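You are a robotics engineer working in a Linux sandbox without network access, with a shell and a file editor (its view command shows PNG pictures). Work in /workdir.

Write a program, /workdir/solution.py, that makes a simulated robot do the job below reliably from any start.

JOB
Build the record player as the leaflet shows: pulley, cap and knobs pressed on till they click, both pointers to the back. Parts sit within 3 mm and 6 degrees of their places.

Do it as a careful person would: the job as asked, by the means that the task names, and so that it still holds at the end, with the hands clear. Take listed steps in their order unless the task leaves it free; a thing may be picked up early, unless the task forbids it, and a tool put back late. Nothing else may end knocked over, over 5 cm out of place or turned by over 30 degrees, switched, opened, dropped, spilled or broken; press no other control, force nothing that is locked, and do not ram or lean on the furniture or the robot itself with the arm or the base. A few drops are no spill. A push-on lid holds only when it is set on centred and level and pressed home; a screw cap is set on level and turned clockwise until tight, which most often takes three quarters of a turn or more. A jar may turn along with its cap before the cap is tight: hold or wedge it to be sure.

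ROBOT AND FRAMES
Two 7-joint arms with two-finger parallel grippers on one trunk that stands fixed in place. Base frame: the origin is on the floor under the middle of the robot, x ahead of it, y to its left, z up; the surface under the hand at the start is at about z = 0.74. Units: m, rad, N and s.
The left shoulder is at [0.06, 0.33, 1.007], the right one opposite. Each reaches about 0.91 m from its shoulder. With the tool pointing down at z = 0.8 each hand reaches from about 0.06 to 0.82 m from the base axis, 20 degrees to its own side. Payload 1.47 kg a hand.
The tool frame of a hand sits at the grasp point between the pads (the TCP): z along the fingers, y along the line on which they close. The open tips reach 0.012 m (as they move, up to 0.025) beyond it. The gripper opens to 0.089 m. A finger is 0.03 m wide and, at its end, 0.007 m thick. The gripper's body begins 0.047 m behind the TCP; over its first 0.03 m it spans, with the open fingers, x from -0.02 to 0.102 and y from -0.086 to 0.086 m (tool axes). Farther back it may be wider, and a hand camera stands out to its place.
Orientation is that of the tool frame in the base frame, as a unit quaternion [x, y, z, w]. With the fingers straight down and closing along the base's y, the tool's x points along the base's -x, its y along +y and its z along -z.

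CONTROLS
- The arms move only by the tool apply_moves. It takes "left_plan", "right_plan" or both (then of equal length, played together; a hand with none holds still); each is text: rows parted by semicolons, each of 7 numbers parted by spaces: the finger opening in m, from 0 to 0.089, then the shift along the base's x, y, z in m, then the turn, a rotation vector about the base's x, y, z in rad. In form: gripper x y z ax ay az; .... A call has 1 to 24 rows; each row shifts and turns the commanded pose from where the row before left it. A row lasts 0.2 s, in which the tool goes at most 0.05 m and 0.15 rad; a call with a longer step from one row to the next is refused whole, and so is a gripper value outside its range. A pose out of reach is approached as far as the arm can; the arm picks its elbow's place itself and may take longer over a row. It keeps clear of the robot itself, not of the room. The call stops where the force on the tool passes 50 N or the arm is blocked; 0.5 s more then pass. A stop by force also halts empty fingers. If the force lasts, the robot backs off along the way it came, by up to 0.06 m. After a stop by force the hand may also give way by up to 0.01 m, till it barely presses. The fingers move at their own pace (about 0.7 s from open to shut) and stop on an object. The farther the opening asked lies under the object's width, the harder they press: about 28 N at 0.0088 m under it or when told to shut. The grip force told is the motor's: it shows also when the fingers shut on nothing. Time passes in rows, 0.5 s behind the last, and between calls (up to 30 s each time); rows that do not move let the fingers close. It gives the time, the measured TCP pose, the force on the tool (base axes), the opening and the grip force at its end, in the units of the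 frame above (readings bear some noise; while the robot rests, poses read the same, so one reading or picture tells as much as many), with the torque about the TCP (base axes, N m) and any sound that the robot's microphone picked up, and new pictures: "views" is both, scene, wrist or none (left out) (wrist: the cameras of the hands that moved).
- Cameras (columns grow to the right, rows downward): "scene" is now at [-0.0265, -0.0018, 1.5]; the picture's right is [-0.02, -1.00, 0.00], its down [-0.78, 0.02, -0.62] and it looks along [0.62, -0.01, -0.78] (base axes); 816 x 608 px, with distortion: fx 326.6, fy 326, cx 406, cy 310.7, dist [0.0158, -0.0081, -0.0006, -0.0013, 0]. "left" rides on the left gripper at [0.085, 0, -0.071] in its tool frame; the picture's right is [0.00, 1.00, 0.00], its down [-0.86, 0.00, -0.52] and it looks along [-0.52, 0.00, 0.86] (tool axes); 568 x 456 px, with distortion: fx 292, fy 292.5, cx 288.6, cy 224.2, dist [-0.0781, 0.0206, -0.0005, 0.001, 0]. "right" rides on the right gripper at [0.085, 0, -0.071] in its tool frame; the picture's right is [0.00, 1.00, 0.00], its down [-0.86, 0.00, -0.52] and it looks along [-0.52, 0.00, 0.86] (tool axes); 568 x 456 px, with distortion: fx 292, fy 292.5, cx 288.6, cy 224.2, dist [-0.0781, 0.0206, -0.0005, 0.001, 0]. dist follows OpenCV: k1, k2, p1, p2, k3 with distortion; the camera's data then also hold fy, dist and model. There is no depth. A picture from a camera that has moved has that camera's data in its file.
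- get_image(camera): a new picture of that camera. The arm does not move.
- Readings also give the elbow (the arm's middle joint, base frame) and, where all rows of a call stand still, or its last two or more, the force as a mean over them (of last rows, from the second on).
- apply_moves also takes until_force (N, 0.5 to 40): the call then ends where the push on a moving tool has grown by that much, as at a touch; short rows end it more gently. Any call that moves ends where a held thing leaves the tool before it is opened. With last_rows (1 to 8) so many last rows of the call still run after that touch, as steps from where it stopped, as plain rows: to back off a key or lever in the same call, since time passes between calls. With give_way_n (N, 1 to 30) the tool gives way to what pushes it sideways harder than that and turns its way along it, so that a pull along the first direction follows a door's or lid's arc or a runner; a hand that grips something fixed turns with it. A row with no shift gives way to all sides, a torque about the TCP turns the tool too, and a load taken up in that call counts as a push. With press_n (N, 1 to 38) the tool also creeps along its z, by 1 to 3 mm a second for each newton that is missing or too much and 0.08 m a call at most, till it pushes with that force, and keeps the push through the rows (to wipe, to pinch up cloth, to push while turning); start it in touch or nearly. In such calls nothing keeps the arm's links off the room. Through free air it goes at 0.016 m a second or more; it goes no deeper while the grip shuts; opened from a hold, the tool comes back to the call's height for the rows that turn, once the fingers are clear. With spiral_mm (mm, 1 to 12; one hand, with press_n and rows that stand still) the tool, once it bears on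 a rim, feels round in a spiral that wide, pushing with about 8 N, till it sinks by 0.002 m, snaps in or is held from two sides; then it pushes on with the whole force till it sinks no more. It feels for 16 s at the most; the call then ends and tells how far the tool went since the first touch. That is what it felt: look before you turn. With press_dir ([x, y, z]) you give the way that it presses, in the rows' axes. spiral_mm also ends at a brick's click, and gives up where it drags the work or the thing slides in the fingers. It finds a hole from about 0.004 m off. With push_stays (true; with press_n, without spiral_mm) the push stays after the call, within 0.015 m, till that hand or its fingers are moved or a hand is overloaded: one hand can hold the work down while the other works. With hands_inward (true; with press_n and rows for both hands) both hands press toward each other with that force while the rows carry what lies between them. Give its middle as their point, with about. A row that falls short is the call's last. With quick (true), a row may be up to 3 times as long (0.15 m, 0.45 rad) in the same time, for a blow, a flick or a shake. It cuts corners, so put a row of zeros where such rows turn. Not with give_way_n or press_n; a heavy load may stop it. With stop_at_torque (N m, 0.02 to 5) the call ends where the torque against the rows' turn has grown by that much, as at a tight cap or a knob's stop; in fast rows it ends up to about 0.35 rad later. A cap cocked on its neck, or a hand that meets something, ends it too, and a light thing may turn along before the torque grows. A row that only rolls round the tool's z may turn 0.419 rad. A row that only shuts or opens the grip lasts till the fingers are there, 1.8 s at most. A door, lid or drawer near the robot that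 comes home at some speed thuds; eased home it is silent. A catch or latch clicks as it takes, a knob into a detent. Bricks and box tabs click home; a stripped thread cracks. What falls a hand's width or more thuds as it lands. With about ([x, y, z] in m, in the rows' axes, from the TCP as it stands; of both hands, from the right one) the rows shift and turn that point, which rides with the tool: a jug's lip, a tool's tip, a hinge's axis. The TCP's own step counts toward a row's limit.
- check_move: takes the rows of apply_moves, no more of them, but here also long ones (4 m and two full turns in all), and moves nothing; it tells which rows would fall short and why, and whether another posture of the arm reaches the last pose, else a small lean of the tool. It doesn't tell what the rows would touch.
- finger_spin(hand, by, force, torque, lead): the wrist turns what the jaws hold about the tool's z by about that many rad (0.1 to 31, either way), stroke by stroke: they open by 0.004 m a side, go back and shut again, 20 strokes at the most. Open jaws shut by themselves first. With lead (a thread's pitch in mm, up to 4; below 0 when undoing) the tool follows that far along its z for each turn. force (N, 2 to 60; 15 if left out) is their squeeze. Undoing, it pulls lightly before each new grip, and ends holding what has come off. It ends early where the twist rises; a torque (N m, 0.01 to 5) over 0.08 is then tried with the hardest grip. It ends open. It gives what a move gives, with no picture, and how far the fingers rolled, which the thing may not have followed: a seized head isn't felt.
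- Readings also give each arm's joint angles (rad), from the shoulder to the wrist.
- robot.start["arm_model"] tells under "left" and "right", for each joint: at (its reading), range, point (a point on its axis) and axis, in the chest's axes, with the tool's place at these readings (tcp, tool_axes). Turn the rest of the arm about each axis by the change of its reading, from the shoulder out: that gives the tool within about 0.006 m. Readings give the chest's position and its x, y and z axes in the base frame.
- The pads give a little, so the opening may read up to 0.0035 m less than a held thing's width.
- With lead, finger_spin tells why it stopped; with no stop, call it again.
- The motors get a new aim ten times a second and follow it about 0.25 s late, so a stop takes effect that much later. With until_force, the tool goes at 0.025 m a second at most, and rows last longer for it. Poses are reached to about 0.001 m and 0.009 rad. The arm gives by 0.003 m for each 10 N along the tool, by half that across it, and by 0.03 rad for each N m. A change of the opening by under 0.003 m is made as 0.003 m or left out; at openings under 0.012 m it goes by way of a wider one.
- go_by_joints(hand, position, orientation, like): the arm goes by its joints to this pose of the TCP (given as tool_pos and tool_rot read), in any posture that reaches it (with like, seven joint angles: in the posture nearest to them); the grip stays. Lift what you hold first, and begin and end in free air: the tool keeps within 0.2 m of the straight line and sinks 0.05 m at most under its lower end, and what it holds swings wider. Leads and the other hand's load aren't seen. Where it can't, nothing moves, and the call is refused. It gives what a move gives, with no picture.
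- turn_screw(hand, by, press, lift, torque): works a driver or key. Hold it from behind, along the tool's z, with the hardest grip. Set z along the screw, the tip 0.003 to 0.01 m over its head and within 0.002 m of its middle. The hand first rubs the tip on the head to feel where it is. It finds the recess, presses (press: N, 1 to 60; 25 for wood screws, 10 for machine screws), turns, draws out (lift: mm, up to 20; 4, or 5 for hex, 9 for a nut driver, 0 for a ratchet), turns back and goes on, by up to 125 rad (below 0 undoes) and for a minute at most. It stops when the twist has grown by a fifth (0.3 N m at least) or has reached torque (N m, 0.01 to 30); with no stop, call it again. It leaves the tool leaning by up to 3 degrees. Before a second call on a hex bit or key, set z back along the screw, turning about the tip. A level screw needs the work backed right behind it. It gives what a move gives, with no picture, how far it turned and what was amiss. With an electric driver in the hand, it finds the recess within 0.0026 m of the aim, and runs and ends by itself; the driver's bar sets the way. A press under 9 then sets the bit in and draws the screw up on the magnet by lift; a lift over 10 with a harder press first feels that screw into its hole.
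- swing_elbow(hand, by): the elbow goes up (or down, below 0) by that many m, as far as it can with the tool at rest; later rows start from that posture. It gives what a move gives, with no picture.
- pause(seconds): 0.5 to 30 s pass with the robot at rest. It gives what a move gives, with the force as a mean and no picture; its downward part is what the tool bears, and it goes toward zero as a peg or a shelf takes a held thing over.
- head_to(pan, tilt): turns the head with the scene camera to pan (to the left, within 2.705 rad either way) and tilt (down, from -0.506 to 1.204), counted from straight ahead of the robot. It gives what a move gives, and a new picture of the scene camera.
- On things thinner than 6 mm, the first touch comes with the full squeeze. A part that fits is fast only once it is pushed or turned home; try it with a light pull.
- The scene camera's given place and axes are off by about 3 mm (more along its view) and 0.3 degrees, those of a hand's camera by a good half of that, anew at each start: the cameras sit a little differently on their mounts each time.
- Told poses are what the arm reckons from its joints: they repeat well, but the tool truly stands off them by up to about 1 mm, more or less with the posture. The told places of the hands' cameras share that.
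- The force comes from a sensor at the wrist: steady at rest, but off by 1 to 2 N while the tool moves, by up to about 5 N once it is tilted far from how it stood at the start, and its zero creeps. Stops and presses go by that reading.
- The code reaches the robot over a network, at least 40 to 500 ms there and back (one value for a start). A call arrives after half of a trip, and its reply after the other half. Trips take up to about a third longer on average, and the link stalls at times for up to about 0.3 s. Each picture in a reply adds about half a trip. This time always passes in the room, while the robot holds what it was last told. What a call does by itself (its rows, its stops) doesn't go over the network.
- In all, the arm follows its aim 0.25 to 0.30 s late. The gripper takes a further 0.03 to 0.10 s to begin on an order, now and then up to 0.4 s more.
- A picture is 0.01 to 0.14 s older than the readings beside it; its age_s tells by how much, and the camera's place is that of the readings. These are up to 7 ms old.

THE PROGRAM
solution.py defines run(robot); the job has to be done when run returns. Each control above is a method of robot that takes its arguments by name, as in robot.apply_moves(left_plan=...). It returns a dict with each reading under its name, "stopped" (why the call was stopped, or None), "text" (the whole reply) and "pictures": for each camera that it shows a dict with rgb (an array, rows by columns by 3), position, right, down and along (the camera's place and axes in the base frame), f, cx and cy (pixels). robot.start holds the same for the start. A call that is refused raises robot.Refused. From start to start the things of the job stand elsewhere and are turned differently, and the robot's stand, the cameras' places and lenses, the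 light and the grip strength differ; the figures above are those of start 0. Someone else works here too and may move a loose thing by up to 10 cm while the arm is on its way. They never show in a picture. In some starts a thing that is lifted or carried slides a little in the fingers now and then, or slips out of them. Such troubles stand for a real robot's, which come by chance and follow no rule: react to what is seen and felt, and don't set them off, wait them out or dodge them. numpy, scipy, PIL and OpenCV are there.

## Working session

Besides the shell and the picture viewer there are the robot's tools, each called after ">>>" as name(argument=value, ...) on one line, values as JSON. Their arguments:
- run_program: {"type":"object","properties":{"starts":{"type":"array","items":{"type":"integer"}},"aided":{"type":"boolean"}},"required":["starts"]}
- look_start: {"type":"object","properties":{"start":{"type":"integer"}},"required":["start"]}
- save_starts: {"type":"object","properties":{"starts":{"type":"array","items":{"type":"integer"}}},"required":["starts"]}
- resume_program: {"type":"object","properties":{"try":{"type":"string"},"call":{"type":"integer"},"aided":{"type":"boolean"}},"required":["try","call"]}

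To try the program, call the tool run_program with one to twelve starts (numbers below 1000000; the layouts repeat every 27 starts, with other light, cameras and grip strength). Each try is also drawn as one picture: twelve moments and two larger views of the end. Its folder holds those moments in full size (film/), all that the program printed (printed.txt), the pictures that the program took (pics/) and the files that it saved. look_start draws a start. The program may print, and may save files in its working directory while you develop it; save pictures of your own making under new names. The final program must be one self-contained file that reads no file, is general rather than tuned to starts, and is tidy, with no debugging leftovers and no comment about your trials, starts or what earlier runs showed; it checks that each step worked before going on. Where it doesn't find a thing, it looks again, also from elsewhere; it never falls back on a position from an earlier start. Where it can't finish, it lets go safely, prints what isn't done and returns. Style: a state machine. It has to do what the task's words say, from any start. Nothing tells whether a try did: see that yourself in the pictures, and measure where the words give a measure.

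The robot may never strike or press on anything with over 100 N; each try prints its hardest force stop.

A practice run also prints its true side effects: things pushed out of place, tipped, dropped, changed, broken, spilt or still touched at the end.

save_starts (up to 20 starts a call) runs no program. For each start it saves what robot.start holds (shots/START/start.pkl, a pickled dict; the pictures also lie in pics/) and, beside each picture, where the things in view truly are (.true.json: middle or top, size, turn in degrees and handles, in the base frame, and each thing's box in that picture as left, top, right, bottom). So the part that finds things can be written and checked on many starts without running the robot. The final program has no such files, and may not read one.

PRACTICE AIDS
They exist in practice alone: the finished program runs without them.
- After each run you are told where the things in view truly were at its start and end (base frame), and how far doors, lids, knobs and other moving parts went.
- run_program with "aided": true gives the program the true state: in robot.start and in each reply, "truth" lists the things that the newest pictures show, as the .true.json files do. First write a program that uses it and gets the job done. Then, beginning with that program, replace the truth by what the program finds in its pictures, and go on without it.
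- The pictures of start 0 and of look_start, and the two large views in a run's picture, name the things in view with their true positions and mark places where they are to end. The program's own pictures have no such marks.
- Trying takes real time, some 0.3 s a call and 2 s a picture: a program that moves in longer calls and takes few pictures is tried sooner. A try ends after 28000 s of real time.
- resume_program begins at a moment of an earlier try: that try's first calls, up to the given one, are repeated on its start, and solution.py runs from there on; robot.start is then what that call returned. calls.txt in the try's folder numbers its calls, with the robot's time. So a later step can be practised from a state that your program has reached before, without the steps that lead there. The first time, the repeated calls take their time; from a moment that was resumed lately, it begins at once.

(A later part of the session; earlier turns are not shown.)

```bash
cd /workdir; cat src/h_plan.py src/k_cell.py
```

```text
# --------------------------------------------------------- planning a move

SPARE, HOVER = 10 * MM, 35 * MM


def upward(poses):
    """The steepest way along which the open pads can come and go."""
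    closing = poses.R[..., 1]
    return unit(Z - closing[..., 2:] * closing)


def lowest(poses, points):
    return (poses.R[..., 2, :] @ points.T).min(-1) + poses.p[..., 2]


def too_near(poses, points, relief, within, gap):
    parts = np.array_split(np.arange(len(poses)), len(poses) * len(points) // 500000 + 1)
    return np.concatenate([relief.gap(poses[part](points), within) < gap for part in parts])


def crowding(poses, opening, width, around, everything):
    """What it costs that the pads come near the things around, or the rest of the hand near anything."""
    pads, body = gripper(opening, width)
    cost = np.zeros(len(poses))
    for shape, step, relief, wide, tight in ((pads, 6 * MM, around, (5, 2.4 * MM), (2, 1.2 * MM)),
                                             (body, 10 * MM, everything, (10, 8 * MM), (3, 3 * MM))):
        free = np.flatnonzero(np.isfinite(cost))
        cost[free[too_near(poses[free], shape.skin(1.0), relief, *tight)]] = np.inf
        free = np.flatnonzero(np.isfinite(cost))
        near = free[too_near(poses[free], shape.skin(1.8 * step), relief, *wide)]
        cost[near] += np.where(too_near(poses[near], shape.skin(step), relief, *tight), np.inf, 1.5)
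    return cost


def awkwardness(hand, poses):
    """What poses cost for the arm, for being far from upright, and for being like ones that went wrong."""
    _, pitch, roll = tool_angles(poses.R)
    cost = hand.strain(poses) + np.abs(pitch) / (20 * DEG) + np.abs(roll) / (10 * DEG)
    for pose in hand.shunned:
        cost += 6 * np.exp(-(length(poses.p - pose.p) / 0.04) ** 2 - ((poses.R - pose.R) ** 2).sum((-1, -2)) / 0.5)
    return cost


def holds(part, handle):
    """Tool poses in which the pads hold a part by a handle; their costs; a number for each orientation."""
    axis, middle, tip = part.pose.R @ handle.axis, part.pose(handle.middle), tip_reach(handle.width)
    if handle.closing is None:
        closings = rot(np.outer(np.arange(0, 360, 10) * DEG, axis)) @ unit(np.cross(Z, axis) + 1e-9 * X)
    else:
        closings = np.outer((1, -1), part.pose.R @ handle.closing)
    closings = closings[np.abs(closings[:, 2]) < 0.7]
    pitches = np.arange(-45, 71, 5) * DEG
    which, pitch = combinations(np.arange(len(closings)), pitches[np.abs(pitches) <= handle.pitch])
    x, y, z = closings[which].T
    turns = tool_turn(np.arctan2(x, -y), pitch, -np.arcsin(z)) if len(which) else np.zeros((0, 3, 3))
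    group, aside, height = combinations(np.arange(len(turns)), np.arange(-16, 17, 2) * MM,
                                        np.array([1.6, 2.6, 4, 6, 9, 13]) * MM)
    poses = Pose(turns[group], middle - tip * turns[group, :, 2])
    up = upward(poses)
    lift = (lowest(part.pose, part.kind.skin) + handle.floor + height
            - lowest(poses, gripper(handle.width + SPARE, handle.width)[0].skin(1.0))) / up[:, 2]
    poses = poses.moved(lift[:, None] * up + aside[:, None] * np.cross(poses.R[..., 1], up))
    line = poses.inv(middle + np.outer(np.linspace(-0.92, 0.92, 12) * handle.half, axis))
    inside = np.minimum(13.5 * MM - np.abs(line[..., 0]), tip - MM - line[..., 2])
    contact = 2 * handle.half * np.clip(inside / (1.5 * MM), 0, 1).mean(1)
    cost = (handle.cost + 4 * np.clip(1 - contact / min(1.6 * handle.half, 14 * MM), 0, 1)
            + 2 * np.clip(1 - inside.max(1) / (5 * MM), 0, 1) + np.abs(line[..., 0].mean(1)) / (15 * MM))
    good = (contact > min(5 * MM, handle.half)) & (inside.max(1) > 2 * MM)
    return poses[good], cost[good], group[good]


class Move:
    """How a hand is to take a part and where it is to put it: on its seat, or elsewhere for a better hold."""

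    def __init__(self, hand, part, handle, take, put, seats, cost):
        self.hand, self.part, self.width, self.take, self.put = hand, part, handle.width, take, put
        self.seats, self.cost = seats, cost

    @property
    def grasp(self):
        """The part's pose in the tool's frame."""
        return self.take.inv @ self.part.pose

    def correct(self, part):
        """Follow a small change in the part's place."""
        self.take, self.part = part.pose @ self.grasp.inv, part


class Planner:
    """Finds the cheapest move that brings a part onto its seat, or into a place from which that is easier."""

    def __init__(self, hands, part, seat, ground, around):
        self.hands, self.part, self.seat, self.ground, self.around = hands, part, seat, ground, around
        everything = around.plus([(part.kind.shape, part.pose)])
        self.holds = []
        for handle in part.kind.handles:
            poses, cost, group = holds(part, handle)
            cost += crowding(poses, handle.width + SPARE, handle.width, around, everything)
            good = np.isfinite(cost)
            self.holds.append((handle, poses[good], cost[good], group[good]))
        self.keeper = min(hands, key=lambda hand: self.effort(hand, seat.p))

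    @staticmethod
    def effort(hand, places):
        """How hard it is for a hand to work at these places at all."""
        outward = heading(places - hand.shoulder)
        costs = [hand.strain(Pose(tool_turn(outward, pitch), places)) + pitch / (20 * DEG)
                 for pitch in np.arange(0, 50, 10) * DEG]
        return np.min(costs, 0) + length(places - hand.shoulder) / 0.3

    def leaning(self, lean):
        """The part's orientation when it is tipped back until it leans by so much."""
        pose = self.part.pose
        return rot((lean - pose.tilt) * unit(np.cross(Z, pose.axis) + 1e-9 * X)) @ pose.R

    def seats(self):
        upright = Pose(self.leaning(0))
        yaws = np.array([-upright.yaw]) if self.part.kind.aimed else np.arange(0, 360, 10) * DEG
        return Pose(yawed(yaws) @ upright.R, self.seat.p), np.zeros(len(yaws))

    def stages(self, lean):
        """Poses of the part on free and level ground, leaning by so much, and their costs."""
        kind = self.part.kind
        x, y = combinations(np.array([-155, -88, -40, 10, 60, 105]) * MM,
                            np.array([0, 60, 118, 200, 260, 320, -60, -118, -200, -260, -320]) * MM)
        places = np.c_[x, y, self.ground.height(np.c_[x, y])]
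        spot, yaw = combinations(np.arange(len(places)), np.arange(0, 360, 20) * DEG)
        turns = yawed(yaw) @ self.leaning(lean)
        poses = Pose(turns, places[spot] - turns @ kind.middle)
        poses = poses.raised(places[spot, 2] - lowest(poses, kind.skin))
        feet = poses(kind.shape.skin(8 * MM))
        level = places[spot, 2, None]
        free = ((self.around.height(feet, 15) < level + MM) & (self.ground.height(feet) > level - MM)).all(1)
        cost = self.effort(self.keeper, places)[spot] + 2 * (self.around.height(feet, 40) > level + 5 * MM).any(1)
        if lean > 45 * DEG or kind.aimed:
            cost += np.abs(heading(poses.axis) if lean > 45 * DEG else poses.yaw) / (45 * DEG)
        good = free & np.isfinite(cost)
        return poses[good], cost[good]

    def best(self, may_seat=True, may_stage=True):
        goals = [(0.0, 0, True)] * may_seat
        for rest, price in ((0, 7), (90 * DEG, 18)) * may_stage:
            goals += [(rest + lean, price + lean / (8 * DEG), False) for lean in np.array([0, 8, 16, 24]) * DEG
                      if rest + lean < self.part.pose.tilt + 7 * DEG]
        best = None
        for lean, price, seats in goals:
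            if best and best.cost < price + 2:
                continue
            targets, costs = self.seats() if seats else self.stages(lean)
            for hand in self.hands:
                for hold in self.holds[:1] if seats else self.holds:
                    best = self.search(hand, hold, lean, targets, costs + price, seats, best)
        return best

    def search(self, hand, hold, lean, targets, target_costs, seats, best):
        """The cheapest move of a hand to one of the targets, if that beats the best so far."""
        handle, takes, costs, groups = hold
        if not len(takes) or not len(targets):
            return best
        grasps, tipped = self.part.pose.inv @ takes, Pose(self.leaning(lean))
        opening = handle.width + SPARE
        spare = (lowest(tipped @ grasps, gripper(opening, handle.width)[0].skin(1.0))
                 - lowest(tipped, self.part.kind.skin) - handle.floor)
        costs = costs + awkwardness(hand, takes) + np.where(spare < 1.3 * MM, np.inf, spare < 2.4 * MM)
        order = np.argsort(costs)[:np.isfinite(costs).sum()]
        order = order[np.sort(np.unique(groups[order], return_index=True)[1])][:150000 // len(targets)]
        if not len(order):
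            return best
        hold, target = combinations(order, np.arange(len(targets)))
        puts = targets[target] @ grasps[hold]
        costs = costs[hold] + target_costs[target] + awkwardness(hand, puts)
        order = np.argsort(costs)
        for batch in np.array_split(order, len(order) // 300 + 1):
            bar = best.cost if best else np.inf
            batch = batch[costs[batch] < bar]
            if not len(batch):
                break
            total = costs[batch] + crowding(puts[batch], opening, handle.width, self.around, self.around)
            for k in np.argsort(total)[:min((total < bar).sum(), 20)]:
                ends = Pose.join([takes[hold[batch[k]]], puts[batch[k]]])
                ways = Pose.join([ends.moved(share * HOVER * upward(ends)) for share in (0.3, 0.6, 1)])
                if np.isfinite(crowding(ways, opening, handle.width, self.around, self.around)).all():
                    best = Move(hand, self.part, handle, ends[0], ends[1], seats, total[k])
                    break
        return best


def pressing_pose(hands, point, relief):
    """The best hand, and its pose, for touching a point from above with the tips of the shut fingers."""
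    azimuth, pitch = combinations(np.arange(0, 360, 10) * DEG, np.arange(0, 41, 5) * DEG)
    turns = tool_turn(azimuth, pitch)
    tips = np.outer(pitch > 0, -13 * MM * X) + tip_reach(0.0) * Z
    poses = Pose(turns, point - (turns @ tips[..., None])[..., 0])
    crowd = crowding(poses.raised(-2 * MM), 0.0, 0.0, relief, relief) + 2 * (pitch > 0)
    costs = np.array([awkwardness(hand, poses) + crowd for hand in hands])
    if not np.isfinite(costs.min()):
        raise Trouble("no hand can press on it")
    side, best = np.unravel_index(costs.argmin(), costs.shape)
    return hands[side], poses[best]


# ------------------------------------------------- both hands at the table

NO_LOAD = np.zeros((0, 3))


class Cell:
    """The two hands, and what is known of the things they move among."""

    def __init__(self, robot):
        self.link = Link(robot)
        self.hands = [Hand(self.link, side) for side in ("left", "right")]
        self.fixed = GROUND.plus([(FITTINGS, Pose()), (BOARD_STAND, Pose())])
        self.relief = self.fixed
        self.working = None

    @staticmethod
    def bulk(load=NO_LOAD):
        """Points all over a hand and its load, in the tool's frame."""
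        return np.vstack([shape.skin(0.02) for shape in gripper(OPEN, 0.0) + gripper(0.0, 0.0)] + [load])

    def route(self, hand, start, goal, load=NO_LOAD):
        return hand.route(start, goal, self.relief, self.bulk(load), 0.03 if len(load) else 0.04)

    def use(self, hand):
        """Take the other hand out of this one's way."""
        if self.working not in (None, hand):
            self.travel(self.working, self.working.parking)
        self.working = hand

    def travel(self, hand, goal):
        stopped = hand.follow(self.route(hand, hand.pose, goal))
        if stopped:
            raise Trouble(f"the {hand.side} hand did not get through: {stopped}")

    def viewpoints(self, hand, target, distance, pitch, earlier=()):
        """Tool poses that show a point, from about that distance and pitch, and their costs; the best first."""
        azimuths, pitches, scales = combinations(np.arange(0, 360, 15) * DEG, np.arange(-30, 41, 10) * DEG,
                                                 (1, 1.2, 1.45, 1.8))
        cameras = Pose(tool_turn(azimuths, pitches)) @ CAMERA
        rays = cameras.R @ (0, -np.sin(0.15), np.cos(0.15)) * (distance * scales)[:, None]
        poses = Pose(cameras.R, target - rays) @ CAMERA.inv
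        turn = np.abs(wrap(azimuths - tool_angles(hand.pose.R)[0]))
        cost = (hand.strain(poses) + np.abs(pitches - pitch) / (12 * DEG) + 8 * (scales - 1)
                + turn / (60 * DEG) + length(poses.p - hand.pose.p) / 0.3)
        for view in earlier:
            apart = np.abs(wrap(azimuths - tool_angles(view.tool.R)[0]))
            cost += np.maximum(75 * DEG - apart, 0) / (12 * DEG)
        points = poses(self.bulk())
        sight = target - rays[:, None] * np.linspace(0.15, 1, 30)[:, None]
        cost[(self.relief.gap(points, 20) < 13 * MM) | (points[..., 2].min(1) < BOARD + 33 * MM)] = np.inf
        cost[self.relief.gap(sight, 5) < 0] += 8
        order = np.argsort(cost)[:np.isfinite(cost).sum()]
        return poses[order], cost[order]

    def look_at(self, hand, target, distance, pitch, earlier=()):
        """A picture of a point, taken from another side than the earlier views; None if the hand gets no view."""
        self.use(hand)
        hand.opening = OPEN
        poses, _ = self.viewpoints(hand, np.array(target), distance, pitch, earlier)
        for k in range(0, min(len(poses), 24), 3):
            path = self.route(hand, hand.pose, poses[k])
            if hand.can_follow(path) and not hand.follow(path):
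                return hand.look()
        return None
```

```bash
cd /workdir; cat src/m_bench.py src/z_main.py dev_log.py lg.sh
```

```text
# --------------------------------------------- what is known about the parts

class Bench(Cell):
    """The cell with its parts: every likely fit of a loose one, and those that are on their seats."""

    EVERYWHERE = np.array([(TABLE_EDGE, 0.2), (-0.58, 0.58)])
    STATIONS = [(0.06, 0.25), (0.04, 0.41), (-0.15, 0.41), (-0.13, 0.24), (-0.19, 0.08)]

    def __init__(self, robot):
        super().__init__(robot)
        self.fits, self.loose, self.placed, self.ground = [], [], {}, GROUND

    def around(self, part):
        """The relief of everything but one part."""
        others = [other for other in self.loose if other is not part] + list(self.placed.values())
        return self.fixed.plus([(other.kind.shape, other.pose) for other in others])

    def revise(self, gone=(), found=()):
        """Forget some fits and take in others."""
        fits, placed = [part for part in self.fits if part not in gone] + list(found), list(self.placed.values())
        self.fits = [part for kind in KINDS for part in choose([part for part in fits if part.kind is kind], placed)]
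        self.loose = choose([part for part in self.fits if part.merit > 0.6 * part.kind.sure])
        self.ground = GROUND.plus([(part.kind.shape, part.pose) for part in placed if part.kind is PLATTER])
        self.relief = self.around(None)

    def forget(self, part):
        self.revise(gone=[other for other in self.fits if other.overlaps(part)])

    def search(self, views, area, tries):
        """Replace what was known of an area by what the views show; gives the new fits."""
        kinds = {kind for kind, name, _ in STEPS if name not in self.placed}
        seen = [part for part in self.fits if (np.diff(area - part.middle[:2, None] > 0).all()
                                               and best_views(views, part.middle))]
        found = candidates(kinds, views, area, self.ground, tries)
        found += [settle(part.kind, part.pose, best_views(views, part.middle), self.ground)
                  for part in seen if part in self.loose]
        self.revise(seen, found)
        return found

    def near(self, place, reach):
        return np.clip(place[:2, None] + (-reach, reach), *self.EVERYWHERE.T[:, :, None])

    def survey(self, turn):
        """Look over the whole table; on later turns from other places, and over the deck too."""
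        views = []
        for hand in sorted(self.hands, key=lambda hand: hand is not self.working):
            stations = np.array(self.STATIONS + [(0.0, 0.06), (-0.05, 0.52)] * (turn > 0))
            stations += 0.03 * min(turn, 1) * yawed(2.1 * turn)[:2, 0]
            own = [self.look_at(hand, (x, hand.sign * y, self.ground.height(np.array([x, y]))),
                                0.26 - 0.02 * min(turn, 3), (20, -10)[turn % 2] * DEG) for x, y in stations]
            views += [view for view in own if view]
            tints = [view.yellowness(square(0.38, 0.02) * (0.3, 1, 0) + BOARD * Z) for view in own if view]
            hand.tint = np.median(np.concatenate(tints)) if tints else hand.tint
        self.search(views, self.EVERYWHERE, 3 + 2 * min(turn, 1))

    def views_of(self, target, distance, pitch, count=2, earlier=()):
        """Pictures of a point from different sides, by the hand that gets them most easily."""
        def effort(hand):
            costs = self.viewpoints(hand, target, distance, pitch)[1]
            return np.r_[costs, np.full(12, 50)][:12].mean() - (hand is self.working)

        views = []
        for hand in sorted(self.hands, key=effort):
            for _ in range(count - len(views)):
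                view = self.look_at(hand, target, distance, pitch, views + list(earlier))
                views += [view] if view else []
        if not views:
            raise Trouble("neither hand gets a view of the place")
        return views

    def close_views(self, part, earlier=()):
        size = np.ptp(part.kind.skin[:, 0])
        return self.views_of(part.pose(part.kind.centre), 0.2 if size > 0.1 else 0.14, -10 * DEG, earlier=earlier)

    def look_round(self, place):
        """Search the surroundings of a place from which a part has gone."""
        self.search(self.views_of(place, 0.27, 0.0, 3), self.near(place, 0.16), 4)


# ------------------------------------------------------- the state machine

State = Enum("State", "CALIBRATE SURVEY LOCATE PLAN PICK CARRY SEAT STAGE CHECK PRESS TURN RECOVER END")


class Assembly:
    """Each state is a method that does its work, checks it and gives the next state."""

    ROUNDS = 60

    def __init__(self, robot):
        self.bench = Bench(robot)
        self.link, self.hands = self.bench.link, self.bench.hands
        self.agenda = [(step, State.LOCATE) for step in STEPS] + [(step, State.CHECK) for step in STEPS[3:-1]]
        self.clicked, self.surveys, self.rounds = set(), 0, 0
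        self.kind = self.name = self.seat_pose = self.part = self.move = self.holding = None
        self.fallback = State.CALIBRATE

    def run(self):
        state = State.CALIBRATE
        while state is not State.END:
            try:
                state = getattr(self, state.name.lower())()
            except Trouble as trouble:
                print(f"{self.name or 'start'}: {trouble}")
                state = State.RECOVER
        self.finish()

    def count_round(self, weight=1):
        self.rounds += weight
        if self.rounds > self.ROUNDS:
            raise Trouble("tried often enough")

    def next_step(self):
        if not self.agenda:
            return State.END
        (self.kind, self.name, self.seat_pose), state = self.agenda.pop(0)
        self.rounds, self.presses, self.turns, self.misses, self.views = 0, 0, 0, [], []
        self.fallback = state
        for hand in self.hands:
            hand.shunned = []
        self.bench.placed.pop(self.name, None)
        return state

    def calibrate(self):
        """Find the deck with the scene camera, then let each hand measure it with its own."""
        bench, deck = self.bench, None
        for hand in self.hands:
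            hand.deck = Pose(p=(2, 0, DECK_HEIGHT))
            bench.travel(hand, hand.parking)
        for pan, tilt in ((0, 0.9), (0.35, 1.0), (-0.35, 1.0), (0, 0.7)):
            deck = deck or find_deck(View(self.link.call("head_to", pan=pan, tilt=tilt)["pictures"]["scene"]))
        if deck is None:
            raise Trouble("the deck is not in sight")
        for hand in self.hands:
            hand.deck, hand.mount = deck, np.zeros(6)
        for hand, spot in zip(self.hands, ((-0.025, 0.075, 0.01), (-0.02, -0.06, 0.01))):
            views = []
            for distance, pitch in ((0.23, 20), (0.16, -10), (0.16, 30), (0.16, -10)):
                view = bench.look_at(hand, spot, distance + 0.003 * self.rounds, pitch * DEG, views)
                views += [view] if view else []
                if view and len(views) == 1:
                    align(hand, view)
                    calibrate(hand, views, (3, 2, 1.5))
            if len(views) < 2 or calibrate(hand, views, (5, 4, 3, 2, 2, 1.5, 1, 1)) < 0.42:
                raise Trouble(f"the {hand.side} camera does not make out the deck's fittings")
            self.hands[1].deck = hand.deck
        self.next_step()
        return State.SURVEY

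    def survey(self):
        self.count_round(12)
        self.surveys += 1
        self.bench.survey(self.surveys - 1)
        return State.LOCATE

    def missed(self, part):
        return sum(length(part.middle - place) < 0.03 for place in self.misses)

    def locate(self):
        """Look closely at the likeliest place of the part until it is seen for sure."""
        def promise(part):
            return part.merit * 0.4 ** self.missed(part) * (1 if part in bench.loose else 0.5)

        bench, self.fallback = self.bench, State.LOCATE
        self.count_round()
        lead = max((part for part in bench.fits if part.kind is self.kind), key=promise, default=None)
        if lead is None or promise(lead) < 0.25 * self.kind.sure:
            self.misses = []
            return State.SURVEY
        self.views = bench.close_views(lead, self.views if self.missed(lead) else ())
        found = bench.search(self.views, bench.near(lead.middle, 0.05), 6)
        found = [part for part in found if part.kind is self.kind and part in bench.loose]
        bar = self.kind.sure * max(0.9 ** (self.missed(lead) + self.surveys - 1), 0.65)
        self.part = max(found, key=promise, default=None)
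        if self.part and self.part.merit > bar:
            self.part.aim(self.views)
            return State.PLAN
        self.misses.append(lead.middle)
        if not found and lead.merit > self.kind.sure:
            bench.look_round(lead.middle)
        return State.LOCATE

    def plan(self):
        """Choose hand, hold and goal, and ask the robot whether it reaches them."""
        bench = self.bench
        planner = Planner(self.hands, self.part, self.seat_pose, bench.ground, bench.around(self.part))
        for _ in range(8):
            self.move = move = planner.best(may_stage=self.name not in self.clicked)
            if move is None:
                break
            hand = move.hand
            bench.use(hand)
            path = Pose.join([bench.route(hand, hand.pose, move.take.raised(HOVER)), move.take])
            if not hand.can_follow(path):
                hand.shunned.append(move.take)
            elif not hand.can_follow(Pose.join([path, bench.route(hand, move.take, move.put)])):
                hand.shunned.append(move.put)
            else:
                return State.PICK
        self.misses.append(self.part.middle)
        raise Trouble("no hold on it is in reach")

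    def pick(self):
        """Make sure that the part is still there, feel down round it and grip it."""
        bench, move, hand = self.bench, self.move, self.move.hand
        hand.grip(move.width + SPARE)
        bench.travel(hand, move.take.moved(HOVER * upward(move.take)))
        part = appraise(self.kind, self.part.pose, [hand.look()], (2, 1.5, 1), (0.7 * MM, 0.7 * MM, 0.2 * MM) + (DEG,) * 3)
        if part.share < 0.45 * self.part.share:
            raise Trouble("it is no longer where it was")
        move.correct(part)
        hand.slide(move.take.moved(0.7 * HOVER * upward(move.take)))
        if hand.feel(move.take):
            if length(hand.pose.p - move.take.p) > 2.5 * MM:
                hand.shunned.append(move.take)
                raise Trouble("the fingers met something on the way down")
            hand.rise(MM)
        self.holding = move
        hand.grip(move.width - 9 * MM)
        if not hand.holds(move.width):
            hand.shunned.append(move.take)
            self.misses.append(self.part.middle)
            raise Trouble(f"the fingers shut to {hand.width / MM:.0f} mm")
        move.take = hand.pose
        return State.TURN if self.name in self.clicked else State.CARRY

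    def carry(self):
        bench, move, hand = self.bench, self.move, self.move.hand
        bench.forget(self.part)
        above = move.put.raised(self.kind.depth * move.seats + 8 * MM)
        stopped = hand.rise(HOVER, 0.012) or hand.follow(
            bench.route(hand, hand.pose, above, move.grasp(self.kind.shape.skin(0.02))))
        if stopped or not hand.holds(move.width):
            raise Trouble(f"carrying it failed: {stopped or 'it has left the fingers'}")
        return State.SEAT if move.seats else State.STAGE

    def seat(self):
        """Lower the part onto its pin, and feel for the pin if it does not go on at once."""
        move, hand, clicks = self.move, self.move.hand, self.link.clicks
        hand.feel(move.put.raised(-4 * MM))
        if hand.holds(move.width) and hand.pose.p[2] - move.put.p[2] > 2.5 * MM:
            hand.press(10, spiral_mm=4)
            hand.rise(2 * MM)
        if self.link.clicks > clicks and self.kind.clicks:
            self.clicked.add(self.name)
        elif hand.pose.p[2] - move.put.p[2] > self.kind.depth - 2 * MM:
            hand.shunned.append(move.put)
            raise Trouble("it does not go onto its pin")
        self.let_go()
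        return State.CHECK

    def stage(self):
        """Put the part down where it can be taken better."""
        move, hand = self.move, self.move.hand
        hand.feel(move.put.raised(-5 * MM), 2)
        if hand.pose.p[2] - move.put.p[2] > 6 * MM:
            hand.shunned.append(move.put)
            raise Trouble("something is in the way where it was to stand")
        self.let_go()
        self.expect(move.put @ move.grasp)
        return State.LOCATE

    def expect(self, pose):
        self.bench.revise(found=[Part(self.kind, pose, 4 * self.kind.sure)])
        self.misses = []

    def let_go(self):
        move, hand = self.move, self.move.hand
        hand.grip(move.width + SPARE)
        self.holding = None
        hand.slide(hand.pose.moved(HOVER * upward(hand.pose)), 0.012)

    def check(self):
        """See whether the part sits as it should, and what is left to do to it."""
        bench, kind, seat = self.bench, self.kind, self.seat_pose
        self.fallback, fast = State.CHECK, self.name in self.clicked
        self.count_round()
        self.part = Part(kind, seat)
        bench.revise(found=[Part(kind, seat, kind.sure)])
        if kind.aimed or not fast:
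            self.views = bench.close_views(self.part)
            lifts = [0] if fast else np.arange(0, kind.depth + 3 * MM, 3 * MM)
            self.part = max((refine(kind, seat.raised(lift), self.views) for lift in lifts), key=lambda part: part.merit)
            self.part.aim(self.views)
        bench.forget(Part(kind, seat))
        on_pin = self.part.on_pin(seat, (4.5 if kind.clicks else 2.2) * MM)
        straight = not kind.aimed or abs(self.part.pose.yaw) < (2.5 + 0.7 * self.turns) * DEG
        if not fast and not (self.part.merit > 0.7 * kind.sure and on_pin and (straight or kind.clicks)):
            self.count_round(3)
            self.expect(self.part.pose)
            print(f"{self.name}: it does not sit as it should")
            return State.LOCATE
        if kind.clicks and not fast:
            return State.PRESS
        if not straight:
            return State.PLAN
        bench.placed[self.name] = Part(kind, seat)
        bench.revise()
        return self.next_step()

    def press(self):
        """Press the part home with the tips of the shut fingers."""
        bench, clicks = self.bench, self.link.clicks
        self.count_round(3)
        hand, pose = pressing_pose(self.hands, self.seat_pose(self.kind.height * Z), bench.relief)
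        bench.use(hand)
        hand.grip(0.0)
        bench.travel(hand, pose.raised(12 * MM))
        if hand.feel(pose.raised(-3 * MM)):
            hand.press(min(25 + 6 * self.presses, 38))
        hand.rise(HOVER)
        self.presses += 1
        if self.link.clicks > clicks:
            self.clicked.add(self.name)
        return State.CHECK

    def turn(self):
        """Turn a knob that is fast on its shaft until it points to the back."""
        hand = self.move.hand
        self.count_round(3)
        self.turns += 1
        angles = np.linspace(0, -self.part.pose.yaw, int(abs(self.part.pose.yaw) / 0.1) + 2)[1:]
        hand.follow(self.seat_pose @ Pose(yawed(angles)) @ self.seat_pose.inv @ hand.aimed)
        self.let_go()
        return State.CHECK

    def recover(self):
        """Get the working hand empty and into free air."""
        self.rounds += 3
        hand, move = self.bench.working, self.holding
        try:
            if move:
                self.put_back(move)
            elif hand:
                hand.rise(HOVER)
        except Trouble as trouble:
            print(f"the hand is not clear: {trouble}")
        return State.END if self.rounds > self.ROUNDS else self.fallback

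    def put_back(self, move):
        hand = move.hand
        hand.hold_still()
        if hand.holds(move.width) and length(hand.pose.p - move.take.p) > 3 * MM:
            hand.rise(HOVER)
            hand.follow(self.bench.route(hand, hand.pose, move.take.raised(HOVER),
                                         move.grasp(self.kind.shape.skin(0.02))))
            hand.feel(move.take.raised(-2 * MM), 2)
        pose = hand.pose @ move.grasp
        self.let_go()
        if self.name not in self.clicked:
            self.expect(pose.raised(-self.bench.ground.gap(pose(self.kind.skin))))

    def finish(self):
        hand = self.bench.working
        try:
            if hand:
                self.bench.travel(hand, hand.parking)
        except Trouble as trouble:
            print(trouble)
        undone = [name for _, name, _ in STEPS if name not in self.bench.placed]
        print("Not done: " + ", ".join(undone) if undone else "The record player is built.")


def run(robot):
    Assembly(robot).run()


import pickle, time as _time
_T={'idler wheel':WHEEL,'platter':PLATTER,'pickup arm':ARM,'counterweight':WEIGHT,'motor pulley':PULLEY,'idler cap':CAP,'pointer knob':KNOB}
def _f(v,k=1e3): return '('+','.join('%.1f'%(x*k) for x in v)+')'
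def run(robot):
    A=Assembly(robot); link=A.link; log=open('log.txt','w'); saved=[]; last={'truth':[]}
    def say(*a): print(*a,file=log,flush=True)
    plain=link.call
    def call(control,**a):
        r=plain(control,**a); last['n']=last.get('n',0)+1
        if control=='get_image':
            last['pic']=r['pictures'][a['camera']]; t=r.get('truth') or []
            last['truth']=t['things'] if isinstance(t,dict) else t
        if control!='check_move' and (r.get('stopped') or r.get('heard') not in (None,'','nothing')):
            say('      #%d'%last['n'],{k:v for k,v in a.items() if 'plan' not in k},'|',r.get('stopped'),'|',r.get('heard'))
        if control=='check_move' and 'fall short' in r['text']: say('      #%d check:'%last['n'],r['text'][:150])
        return r
    link.call=call
    look=Hand.look
    def look2(h):
        v=look(h); saved.append(dict(tag=last.get('state'),name=A.name,n=last['n'],side=h.side,pic=last['pic'],tool=(v.told.R.copy(),v.told.p.copy()),width=v.width,truth=last['truth'])); return v
    Hand.look=look2
    def true(kind,pose,h):
        c=pose(kind.centre); T=[(h.deck.inv(np.array(t['centre'],float))-c,t) for t in last['truth'] if _T.get(t['name']) is kind]
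        if not T: return ''
        e,t=min(T,key=lambda x:length(x[0])); return ' true-off %s tilt %s yaw %s'%(_f(e),t['tilt'],t['yaw'])
    def wrap_state(name):
        f=getattr(A,name)
        def g():
            last['state']=name; c0=_time.process_time(); head='#%d t%.0f %s %s'%(last.get('n',0),link.reading['time_s'],name.upper(),A.name)
            try: nxt=f()
            except Trouble as e: say(head,'TROUBLE',e); raise
            x=''; m=A.move; p=A.part
            if name in('locate','check') and p: x='at %s tilt %.1f yaw %.1f merit %.0f share %.2f'%(_f(p.pose.p),p.pose.tilt/DEG,p.pose.yaw/DEG,p.merit,p.share)+true(p.kind,p.pose,A.bench.working)
            if name=='survey': x=' '.join('%s:%.0f%s'%(q.kind.name[:3],q.merit,_f(q.middle[:2])) for q in A.bench.loose)
            if name=='plan': x='%s %s w%.0f take %s put %s at %s lean %.0f cost %.1f grasp %s'%(m.hand.side,'SEAT' if m.seats else 'stage',m.width*1e3,_f(tool_angles(m.take.R),1/DEG),_f(tool_angles(m.put.R),1/DEG),_f((m.put@m.grasp).p),(m.put@m.grasp).tilt/DEG,m.cost,_f(m.grasp(m.part.kind.middle)-Z*tip_reach(m.width)))
            if name=='pick': x='width %.1f hover share %.2f shift %s'%(m.hand.width*1e3,m.part.share,_f(m.part.pose.p-p.pose.p))
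            if name=='carry' and last['truth']:
                m.hand.look(); x='width %.1f'%(m.hand.width*1e3)+true(m.part.kind,m.hand.pose@m.grasp,m.hand)
            if name=='seat': x='end %s'%_f(last['rel'])
            if name=='stage': x='end %s'%_f(last['rel'])
            say(head,'->',nxt.name,x,'cpu %.0f'%(_time.process_time()-c0)); return nxt
        setattr(A,name,g)
    for st in State:
        if st is not State.END: wrap_state(st.name.lower())
    lg=A.let_go
    def let_go(): last['rel']=A.move.hand.pose.p-A.move.put.p; lg()
    A.let_go=let_go
    try: A.run()
    finally:
        say('END t%.0f calls %d'%(link.reading['time_s'],last['n']))
        for e in saved: e['pic']={k:(cv2.imencode('.png',v)[1] if k=='rgb' else v) for k,v in e['pic'].items()}
        pickle.dump(dict(views=saved,cal={h.side:(h.deck.R.copy(),h.deck.p.copy(),h.mount) for h in A.hands},tint={h.side:h.tint for h in A.hands}),open('data.pkl','wb'))
grep -v "the force on the tool changed by as much as was asked.*| None" $1/log.txt | sed -e 's/; the commanded pose[^|]*//' -e 's/stopped in row [0-9]* ([a-z]* hand): //' -e "s/'press_dir': \[0, 0, -1\], //" -e 's/ cpu [0-4]$//' | cut -c1-${2:-200}
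```

```bash
cd /workdir; cat src/b_shape.py src/c_models.py src/e_relief.py
```

```text
# ------------------------------------------------------------------ shapes

class Shape:
    """A rigid thing made of cones and blocks, with the edges that show in a picture.

    It is described in mm and kept in m; step is the spacing of the points on its edges.
    """

    def __init__(self, step=1.5):
        self.step = step
        self.points, self.tangents = np.zeros((0, 3)), np.zeros((0, 3))
        self.frames, self.origins = np.zeros((0, 3, 3)), np.zeros((0, 3))
        self.halves, self.tapers = np.zeros((0, 3)), np.zeros((0, 2))
        self.flanks = np.zeros((0, 2))

    def _edge(self, points, tangents):
        self.points = np.vstack([self.points, points * MM])
        self.tangents = np.vstack([self.tangents, np.broadcast_to(tangents, points.shape)])

    def _solid(self, frame, origin, half, radius=1e4, slope=0.0):
        self.frames = np.vstack([self.frames, [frame]])
        self.origins = np.vstack([self.origins, np.array(origin) * MM])
        self.halves = np.vstack([self.halves, np.array(half) * MM])
        self.tapers = np.vstack([self.tapers, [radius * MM, slope]])

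    def _stations(self, span, step):
        count = int(span / (step or self.step) + 0.63)
        return (np.arange(count) + 0.5) / max(count, 1)

    def ring(self, radius, z, at=(0, 0, 0), frame=np.eye(3), step=None):
        turn = 2 * np.pi * self._stations(2 * np.pi * radius, step)
        c, s, one = np.cos(turn), np.sin(turn), np.ones(len(turn))
        self._edge(np.c_[radius * c, radius * s, z * one] @ frame.T + at, np.c_[-s, c, 0 * one] @ frame.T)
        return self

    def line(self, *corners, step=None):
        corners = np.array(corners, float)
        for a, b in zip(corners, corners[1:]):
            self._edge(a + self._stations(length(b - a), step)[:, None] * (b - a), unit(b - a))
        return self

    def cone(self, z0, z1, r0, r1=None, at=(0, 0, 0), frame=np.eye(3), rims=(0, 1), step=None):
        r1 = r0 if r1 is None else r1
        for z, r in np.array([(z0, r0), (z1, r1)])[list(rims)]:
            self.ring(r, z, at, frame, step)
        along = (self._stations(z1 - z0, step) - 0.5) * (z1 - z0) * MM
        self.flanks = np.vstack([self.flanks, np.c_[np.full(len(along), len(self.origins)), along]])
        widest = max(r0, r1)
        self._solid(frame, frame[:, 2] * (z0 + z1) / 2 + at, (widest, widest, (z1 - z0) / 2),
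                    (r0 + r1) / 2, (r1 - r0) / (z1 - z0))
        return self

    def pin(self, z0, z1, radius, chamfer, at=(0, 0, 0)):
        self.cone(z0, z1 - chamfer, radius, at=at)
        return self.cone(z1 - chamfer, z1, radius, radius - chamfer, at=at, rims=(1,))

    def block(self, xs, ys, zs, drawn=True, step=None):
        low, high = np.sort([xs, ys, zs], axis=1).T
        middle, half = (low + high) / 2, (high - low) / 2
        self._solid(np.eye(3), middle, half)
        for k in range(3 if drawn else 0):
            for signs in ((1, 1, 1), (1, 1, -1), (1, -1, 1), (1, -1, -1)):
                end = middle + np.roll(signs, k) * half
                self.line(end, end - 2 * half[k] * np.eye(3)[k], step=step)
        return self

    def _local(self, points):
        return (points - self.origins[:, None]) @ self.frames

    def hides(self, points, eye):
        """Which points lie behind this shape as seen from eye, all in the shape's frame."""
        start = self._local(points)
        way = self._local(eye[None]) - start + 1e-12
        half = self.halves[:, None] - 0.2 * MM
        a, b = (-half - start) / way, (half - start) / way
        enter, leave = np.maximum(np.minimum(a, b).max(2), 0), np.minimum(np.maximum(a, b).min(2), 1)
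        r = self.tapers[:, :1] - 0.2 * MM + self.tapers[:, 1:] * start[..., 2]
        dr = self.tapers[:, 1:] * way[..., 2]
        qa = (way[..., :2] ** 2).sum(2) - dr ** 2
        qb = (way[..., :2] * start[..., :2]).sum(2) - r * dr
        qc = (start[..., :2] ** 2).sum(2) - r ** 2
        t = np.array([enter, leave, np.clip(-qb / (qa + 1e-15), enter, leave)])
        return ((enter < leave) & (((qa * t + 2 * qb) * t + qc).min(0) < 0)).any(0)

    def outline(self, eye):
        """Points and directions of the edges that show from eye, the cones' flanks among them."""
        index, z = self.flanks[:, 0].astype(int), self.flanks[:, 1]
        frames, (radius, slope) = self.frames[index], self.tapers[index].T
        seen = self._local(eye[None])[index, 0]
        spread = np.arccos(np.clip((radius + slope * seen[:, 2]) / (length(seen[:, :2]) + 1e-9), -1, 1))
        points, tangents = [self.points], [self.tangents]
        for turn in (heading(seen) + spread, heading(seen) - spread):
            c, s, r = np.cos(turn), np.sin(turn), radius + slope * z
            points.append(np.einsum("sij,sj->si", frames, np.c_[r * c, r * s, z]) + self.origins[index])
            tangents.append(np.einsum("sij,sj->si", frames, np.c_[slope * c, slope * s, np.ones(len(z))]))
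        points, tangents = np.vstack(points), np.vstack(tangents)
        shown = ~self.hides(points, eye)
        return points[shown], tangents[shown]

    @lru_cache(maxsize=None)
    def sketch(self, direction):
        """64 points of the outline, and their directions, as seen from afar."""
        points, tangents = self.outline(np.array(direction, float))
        picked = np.linspace(0, len(points) - 1, 64).round().astype(int)
        return np.array([points[picked], tangents[picked]])

    def distance(self, points):
        """How far points, in the shape's frame, lie outside it."""
        local = self._local(points)
        over = np.abs(local) - self.halves[:, None]
        flank = length(local[..., :2]) - self.tapers[:, :1]
        side = np.maximum(length(np.maximum(over[..., :2], 0)), flank)
        outside = np.hypot(side, np.maximum(over[..., 2], 0))
        return np.where(outside > 0, outside, np.maximum(over.max(2), flank)).min(0)

    @lru_cache(maxsize=None)
    def skins(self, step):
        """For each solid, points all over its surface, at most step apart."""
        def span(half):
            return np.linspace(-half, half, int(np.ceil(2 * half / step)) + 1)

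        skins = []
        for frame, origin, half, (radius, slope) in zip(self.frames, self.origins, self.halves, self.tapers):
            if radius > 1:
                faces = [np.c_[*combinations(*[(-h, h) if i == k else span(h) for i, h in enumerate(half)])]
                         for k in range(3)]
            else:
                turn, z = combinations(span(np.pi * half[0]) / half[0], span(half[2]))
                ends = np.c_[*combinations(span(half[0]), span(half[1]), (-half[2], half[2]))]
                r = radius + slope * z
                faces = [np.c_[r * np.cos(turn), r * np.sin(turn), z],
                         ends[length(ends[:, :2]) < radius + slope * ends[:, 2]]]
            skins.append(np.unique(np.vstack(faces), axis=0) @ frame.T + origin)
        return skins

    def skin(self, step):
        return np.vstack(self.skins(step))


# ------------------------------------------------- the things of the job

DECK_HEIGHT = 0.811
BOARD, TABLE, TABLE_EDGE = -60 * MM, -71 * MM, -233 * MM
MOTOR, STUD, SPINDLE = (5, 93, 0), (-24, 84.7, 0), (5, 35, 0)
PILLAR, FORK, SPEED, VOLUME = (66, -100, 0), (-39, -100, 0), (-86, 116, 0), (-86, -52, 0)
PEG = (29, 0, 9)
CORNERS = [(1, 1), (1, -1), (-1, -1), (-1, 1), (1, 1)]


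def add_arm_stand(shape, y, base, top):
    """A pillar with its pin and the fork that goes with it; top is the pillar's shoulder."""
    shape.cone(base, top, 11.9, at=(PILLAR[0], y, 0)).pin(top, top + 16.5, 4, 1.4, at=(PILLAR[0], y, 0))
    xs = (FORK[0] - 3, FORK[0] + 3)
    shape.block(xs, (y - 3, y + 3), (base, top + 10), step=3).block(xs, (y - 7.8, y + 7.8), (top + 10, top + 13))
    for side in (-1, 1):
        shape.block(xs, (y + side * 5.2, y + side * 7.8), (top + 13, top + 21.7))
    return shape


def deck_fittings():
    shape = Shape()
    shape.cone(0, 3.5, 5.9, at=MOTOR).pin(3.5, 15.8, 2, 0.8, at=MOTOR)
    shape.cone(1.8, 5.9, 4.7, at=STUD).pin(5.9, 21.9, 2.5, 0.9, at=STUD)
    shape.cone(0, 7.8, 8.8, at=SPINDLE).pin(7.8, 24.8, 5, 2, at=SPINDLE)
    for shaft in (SPEED, VOLUME):
        nut = yawed(np.arange(7) * 60 * DEG)[:, :, 0] * 7.1 + shaft
        shape.pin(2.9, 13.2, 2.9, 0.8, at=shaft).line(*(nut + 2.9 * Z))
    strap = [(25.5 * x, 5.6 * y, 1.8) for x, y in CORNERS]
    shape.line(*Pose(yawed(40 * DEG), (-39.2, 71.9, 0))(np.array(strap)), step=2.5)
    return add_arm_stand(shape, PILLAR[1], 0, 24)


FITTINGS = deck_fittings()
BOARD_STAND = add_arm_stand(Shape(), -344, -60, -54)
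LABEL = Shape(1).line(*[(-187.2 + 8.3 * x, 42.3 * y, -60) for x, y in CORNERS])
BASES = Shape(4).block((-110, 110), (-140, 140), (-60, 0)).block((-200, 140), (-390, 390), (-71, -60))


class Handle:
    """A place to grip a part, in mm: the line from start to end is to lie between the pads.

    They close along the given direction, or else from any side of that line. They stay above
    floor, counted from the part's lowest point, and the tool pitches by no more than pitch.
    """

    def __init__(self, width, start, end, closing=None, floor=0, pitch=70, cost=0):
        start, end = np.array(start) * MM, np.array(end) * MM
        self.width, self.closing, self.floor, self.pitch, self.cost = width * MM, closing, floor * MM, pitch * DEG, cost
        self.middle, self.axis, self.half = (start + end) / 2, unit(end - start), length(end - start) / 2


class Kind:
    """A kind of part. Its frame has the origin in the mouth of its bore and z along the bore.

    It goes depth mm onto its pin, may lie at these tilts, and counts as seen from the merit sure on.
    """

    def __init__(self, name, shape, handles, depth, sure, tilts=(), clicks=False, aimed=False, core=None):
        self.name, self.shape, self.handles, self.sure, self.core = name, shape, handles, sure, core or shape
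        self.depth, self.tilts, self.clicks, self.aimed = depth * MM, np.array(tilts) * DEG, clicks, aimed
        self.skin = shape.skin(4 * MM if len(shape.points) > 400 else 2 * MM)
        self.height, self.radius = self.skin[:, 2].max(), shape.halves[0, 0]
        self.middle, self.centre = Z * self.height / 2, (self.skin.min(0) + self.skin.max(0)) / 2


def round_handles(radius, band, height):
    return [Handle(2 * radius, band[0] * Z, band[1] * Z), Handle(height, 0 * Z, height * Z, closing=Z, cost=3)]


def arm_hub(tube):
    """The pickup arm's hub and tail, and its tube up to so far from the hub."""
    shape = Shape().pin(0, 25, 11, 1).block((8, 40), (-7, 7), (4.8, 8.8)).pin(8.8, 21.3, 2.5, 0.8, at=(PEG[0], 0, 0))
    return shape.cone(-tube, -10, 3.1, at=(0, 0, 18.2), frame=rot(Y * 90 * DEG), rims=(), step=2.5)


def pickup_arm():
    shape = arm_hub(128)
    shape.block((-159.6, -128), (-7.8, 7.8), (12.7, 21.7)).block((-151.8, -146.8), (-20, -7.8), (20.4, 21.9))
    return shape.block((-156, -140), (-5, 5), (7, 12.7), drawn=False)


def platter():
    shape = Shape(4).cone(0, 20.9, 84.5).cone(20.9, 22.7, 80.1, rims=(1,))
    return shape.cone(23.5, 36.2, 19.1, step=2).cone(36.2, 37.7, 19.1, 18.2, rims=(1,), step=2)


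PULLEY = Kind("pulley", Shape(1).cone(0, 12, 6.5).cone(12, 15, 5, rims=(1,)).cone(15, 18, 3.8, rims=(1,)).ring(2.3, 0),
              round_handles(6.5, (0, 12), 18), depth=12, sure=27, tilts=(40, 90, 180), clicks=True)
WHEEL = Kind("idler wheel", Shape(2).cone(0.8, 9.2, 21.6).ring(16.5, 9.6).ring(3.1, 9.5),
             round_handles(21, (0, 9), 9), depth=16, sure=50, tilts=(15, 28))
CAP = Kind("cap", Shape(1).pin(0.2, 9.4, 7, 0.8).ring(2.8, 0),
           round_handles(7, (0, 8.7), 9.5), depth=6.7, sure=22, tilts=(40, 90, 180), clicks=True)
PLATTER = Kind("platter", platter(), [Handle(38, 23 * Z, 37 * Z, floor=23, pitch=30)], depth=17, sure=300)
ARM = Kind("pickup arm", pickup_arm(),
           [Handle(22, 0 * Z, 24 * Z, closing=Y, pitch=45), Handle(25, 0 * Z, 25 * Z, closing=Z, pitch=45, cost=3),
            *(Handle(6.2, (x - 12, 0, 18.2), (x + 12, 0, 18.2), pitch=25, cost=-x / 20) for x in (-40, -65, -95))],
           depth=16.5, sure=80, aimed=True, core=arm_hub(40))
WEIGHT = Kind("counterweight", Shape().cone(0.5, 14.6, 10.7).ring(3.2, 0.2).ring(3.2, 14.8),
              round_handles(11, (0, 15), 15), depth=12.3, sure=21, tilts=(42, 90))
KNOB = Kind("knob", Shape().cone(0, 17, 10.8, rims=(1,)).cone(17, 18, 10.8, 9.8, rims=(1,))
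            .ring(14, 1.9).ring(3.3, 0),
            round_handles(11, (0, 17), 18), depth=10.2, sure=21, tilts=(38, 90, 180), clicks=True, aimed=True)
KINDS = [PULLEY, WHEEL, CAP, PLATTER, ARM, WEIGHT, KNOB]

# The leaflet's steps: what goes on, and where its origin ends up.
STEPS = [(kind, name, Pose(p=(np.array(place) + Z * z) * MM)) for kind, name, place, z in (
    (PULLEY, "pulley", MOTOR, 3.8), (WHEEL, "idler wheel", STUD, 6), (CAP, "cap", STUD, 15.2),
    (PLATTER, "platter", SPINDLE, 8), (ARM, "pickup arm", PILLAR, 24),
    (WEIGHT, "counterweight", np.add(PILLAR, PEG), 24),
    (KNOB, "speed knob", SPEED, 3), (KNOB, "volume knob", VOLUME, 3))]


# -------------------------------------------------------------- the gripper

OPEN = 0.089
PAD_HALF, PAD_LENGTH = 15 * MM, 38 * MM
CAMERA = Pose(rot(-31.15 * DEG * Y) @ yawed(90 * DEG), (0.085, 0, -0.071))


def tip_reach(width):
    """How far the finger tips stand out beyond the tool's origin; they swing forward as they shut."""
    return np.sqrt(0.0547 ** 2 - (0.035 - (OPEN - width) / 2) ** 2) - 0.0293


@lru_cache(maxsize=None)
def gripper(opening, width):
    """The pads and the rest of a hand, open by so much and as long as it gets when it shuts to width."""
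    inner, tip = opening / 2 / MM, tip_reach(width) / MM
    pads, body = Shape(), Shape()
    for side in (-1, 1):
        pads.block((-15, 15), (side * inner, side * (inner + 7)), (tip - 11, tip), drawn=False)
        pads.block((-15, 15), (side * inner, side * (inner + 12.5)), (tip - 40, tip - 11), drawn=False)
        body.block((-12, 12), (side * (inner + 3), side * (inner + 26)), (tip - 52, tip - 30), drawn=False)
        body.block((-16, 16), (side * (0.6 * inner + 8), side * (0.65 * inner + 58)), (-80, tip - 52), drawn=False)
    body.block((-20, 27), (-52, 52), (-77, -47), drawn=False).block((-38, 38), (-52, 52), (-150, -77), drawn=False)
    body.block((-55, -28), (-18, 18), (-120, -80), drawn=False).block((38, 110), (-25, 25), (-150, -67), drawn=False)
    return pads, body.cone(-290, -150, 46, rims=())


# ------------------------------------------------------- what is in the way

class Relief:
    """The height of everything round the plinth, on a grid of 1 mm."""

    CORNER, SIZE = np.array([-0.45, -0.7]), np.array([900, 1400])

    def __init__(self, grid):
        self.grid, self.widened = grid, {}

    @classmethod
    def bare(cls):
        """Table, board and plinth, and the room behind them that is left to the leaflet."""
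        x, y = np.meshgrid(*(cls.CORNER[k] + np.arange(cls.SIZE[k]) * MM for k in range(2)), indexing="ij", sparse=True)
        grid = np.full(cls.SIZE, TABLE, np.float32)
        for origin, half in zip(BASES.origins[::-1], BASES.halves[::-1]):
            grid[(np.abs(x - origin[0]) <= half[0]) & (np.abs(y - origin[1]) <= half[1])] = origin[2] + half[2]
        leaflet = (x > 0.2) * (np.abs(y) < 0.3) * np.minimum(0.03 + 3 * (x - 0.2), 0.275)
        return cls(grid + leaflet.astype(np.float32))

    def cells(self, points):
        index = np.clip((points[..., :2] - self.CORNER) / MM + 0.5, 0, self.SIZE - 1).astype(np.int32)
        return index[..., 0] * self.SIZE[1] + index[..., 1]

    def plus(self, things):
        """This relief with more shapes on it, given as pairs of shape and pose."""
        grid = self.grid.copy()
        for shape, pose in things:
            points = pose(shape.skin(0.7 * MM))
            np.maximum.at(grid.ravel(), self.cells(points), points[:, 2].astype(np.float32))
        return Relief(grid)

    def height(self, points, within=0):
        """The greatest height within so many mm of each point."""
        if within not in self.widened:
            kernel = cv2.getStructuringElement(cv2.MORPH_ELLIPSE if within < 6 else cv2.MORPH_RECT, (2 * within + 1,) * 2)
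            self.widened[within] = cv2.dilate(self.grid, kernel) if within else self.grid
        return self.widened[within].take(self.cells(points))

    def levels(self, points):
        """The two commonest heights under the points."""
        heights, counts = np.unique(self.height(points), return_counts=True)
        return heights[np.argsort(-counts)[:2]]

    def gap(self, points, within=0):
        """How far the nearest point of each set lies above the relief."""
        return (points[..., 2] - self.height(points, within)).min(-1)


GROUND = Relief.bare()
```

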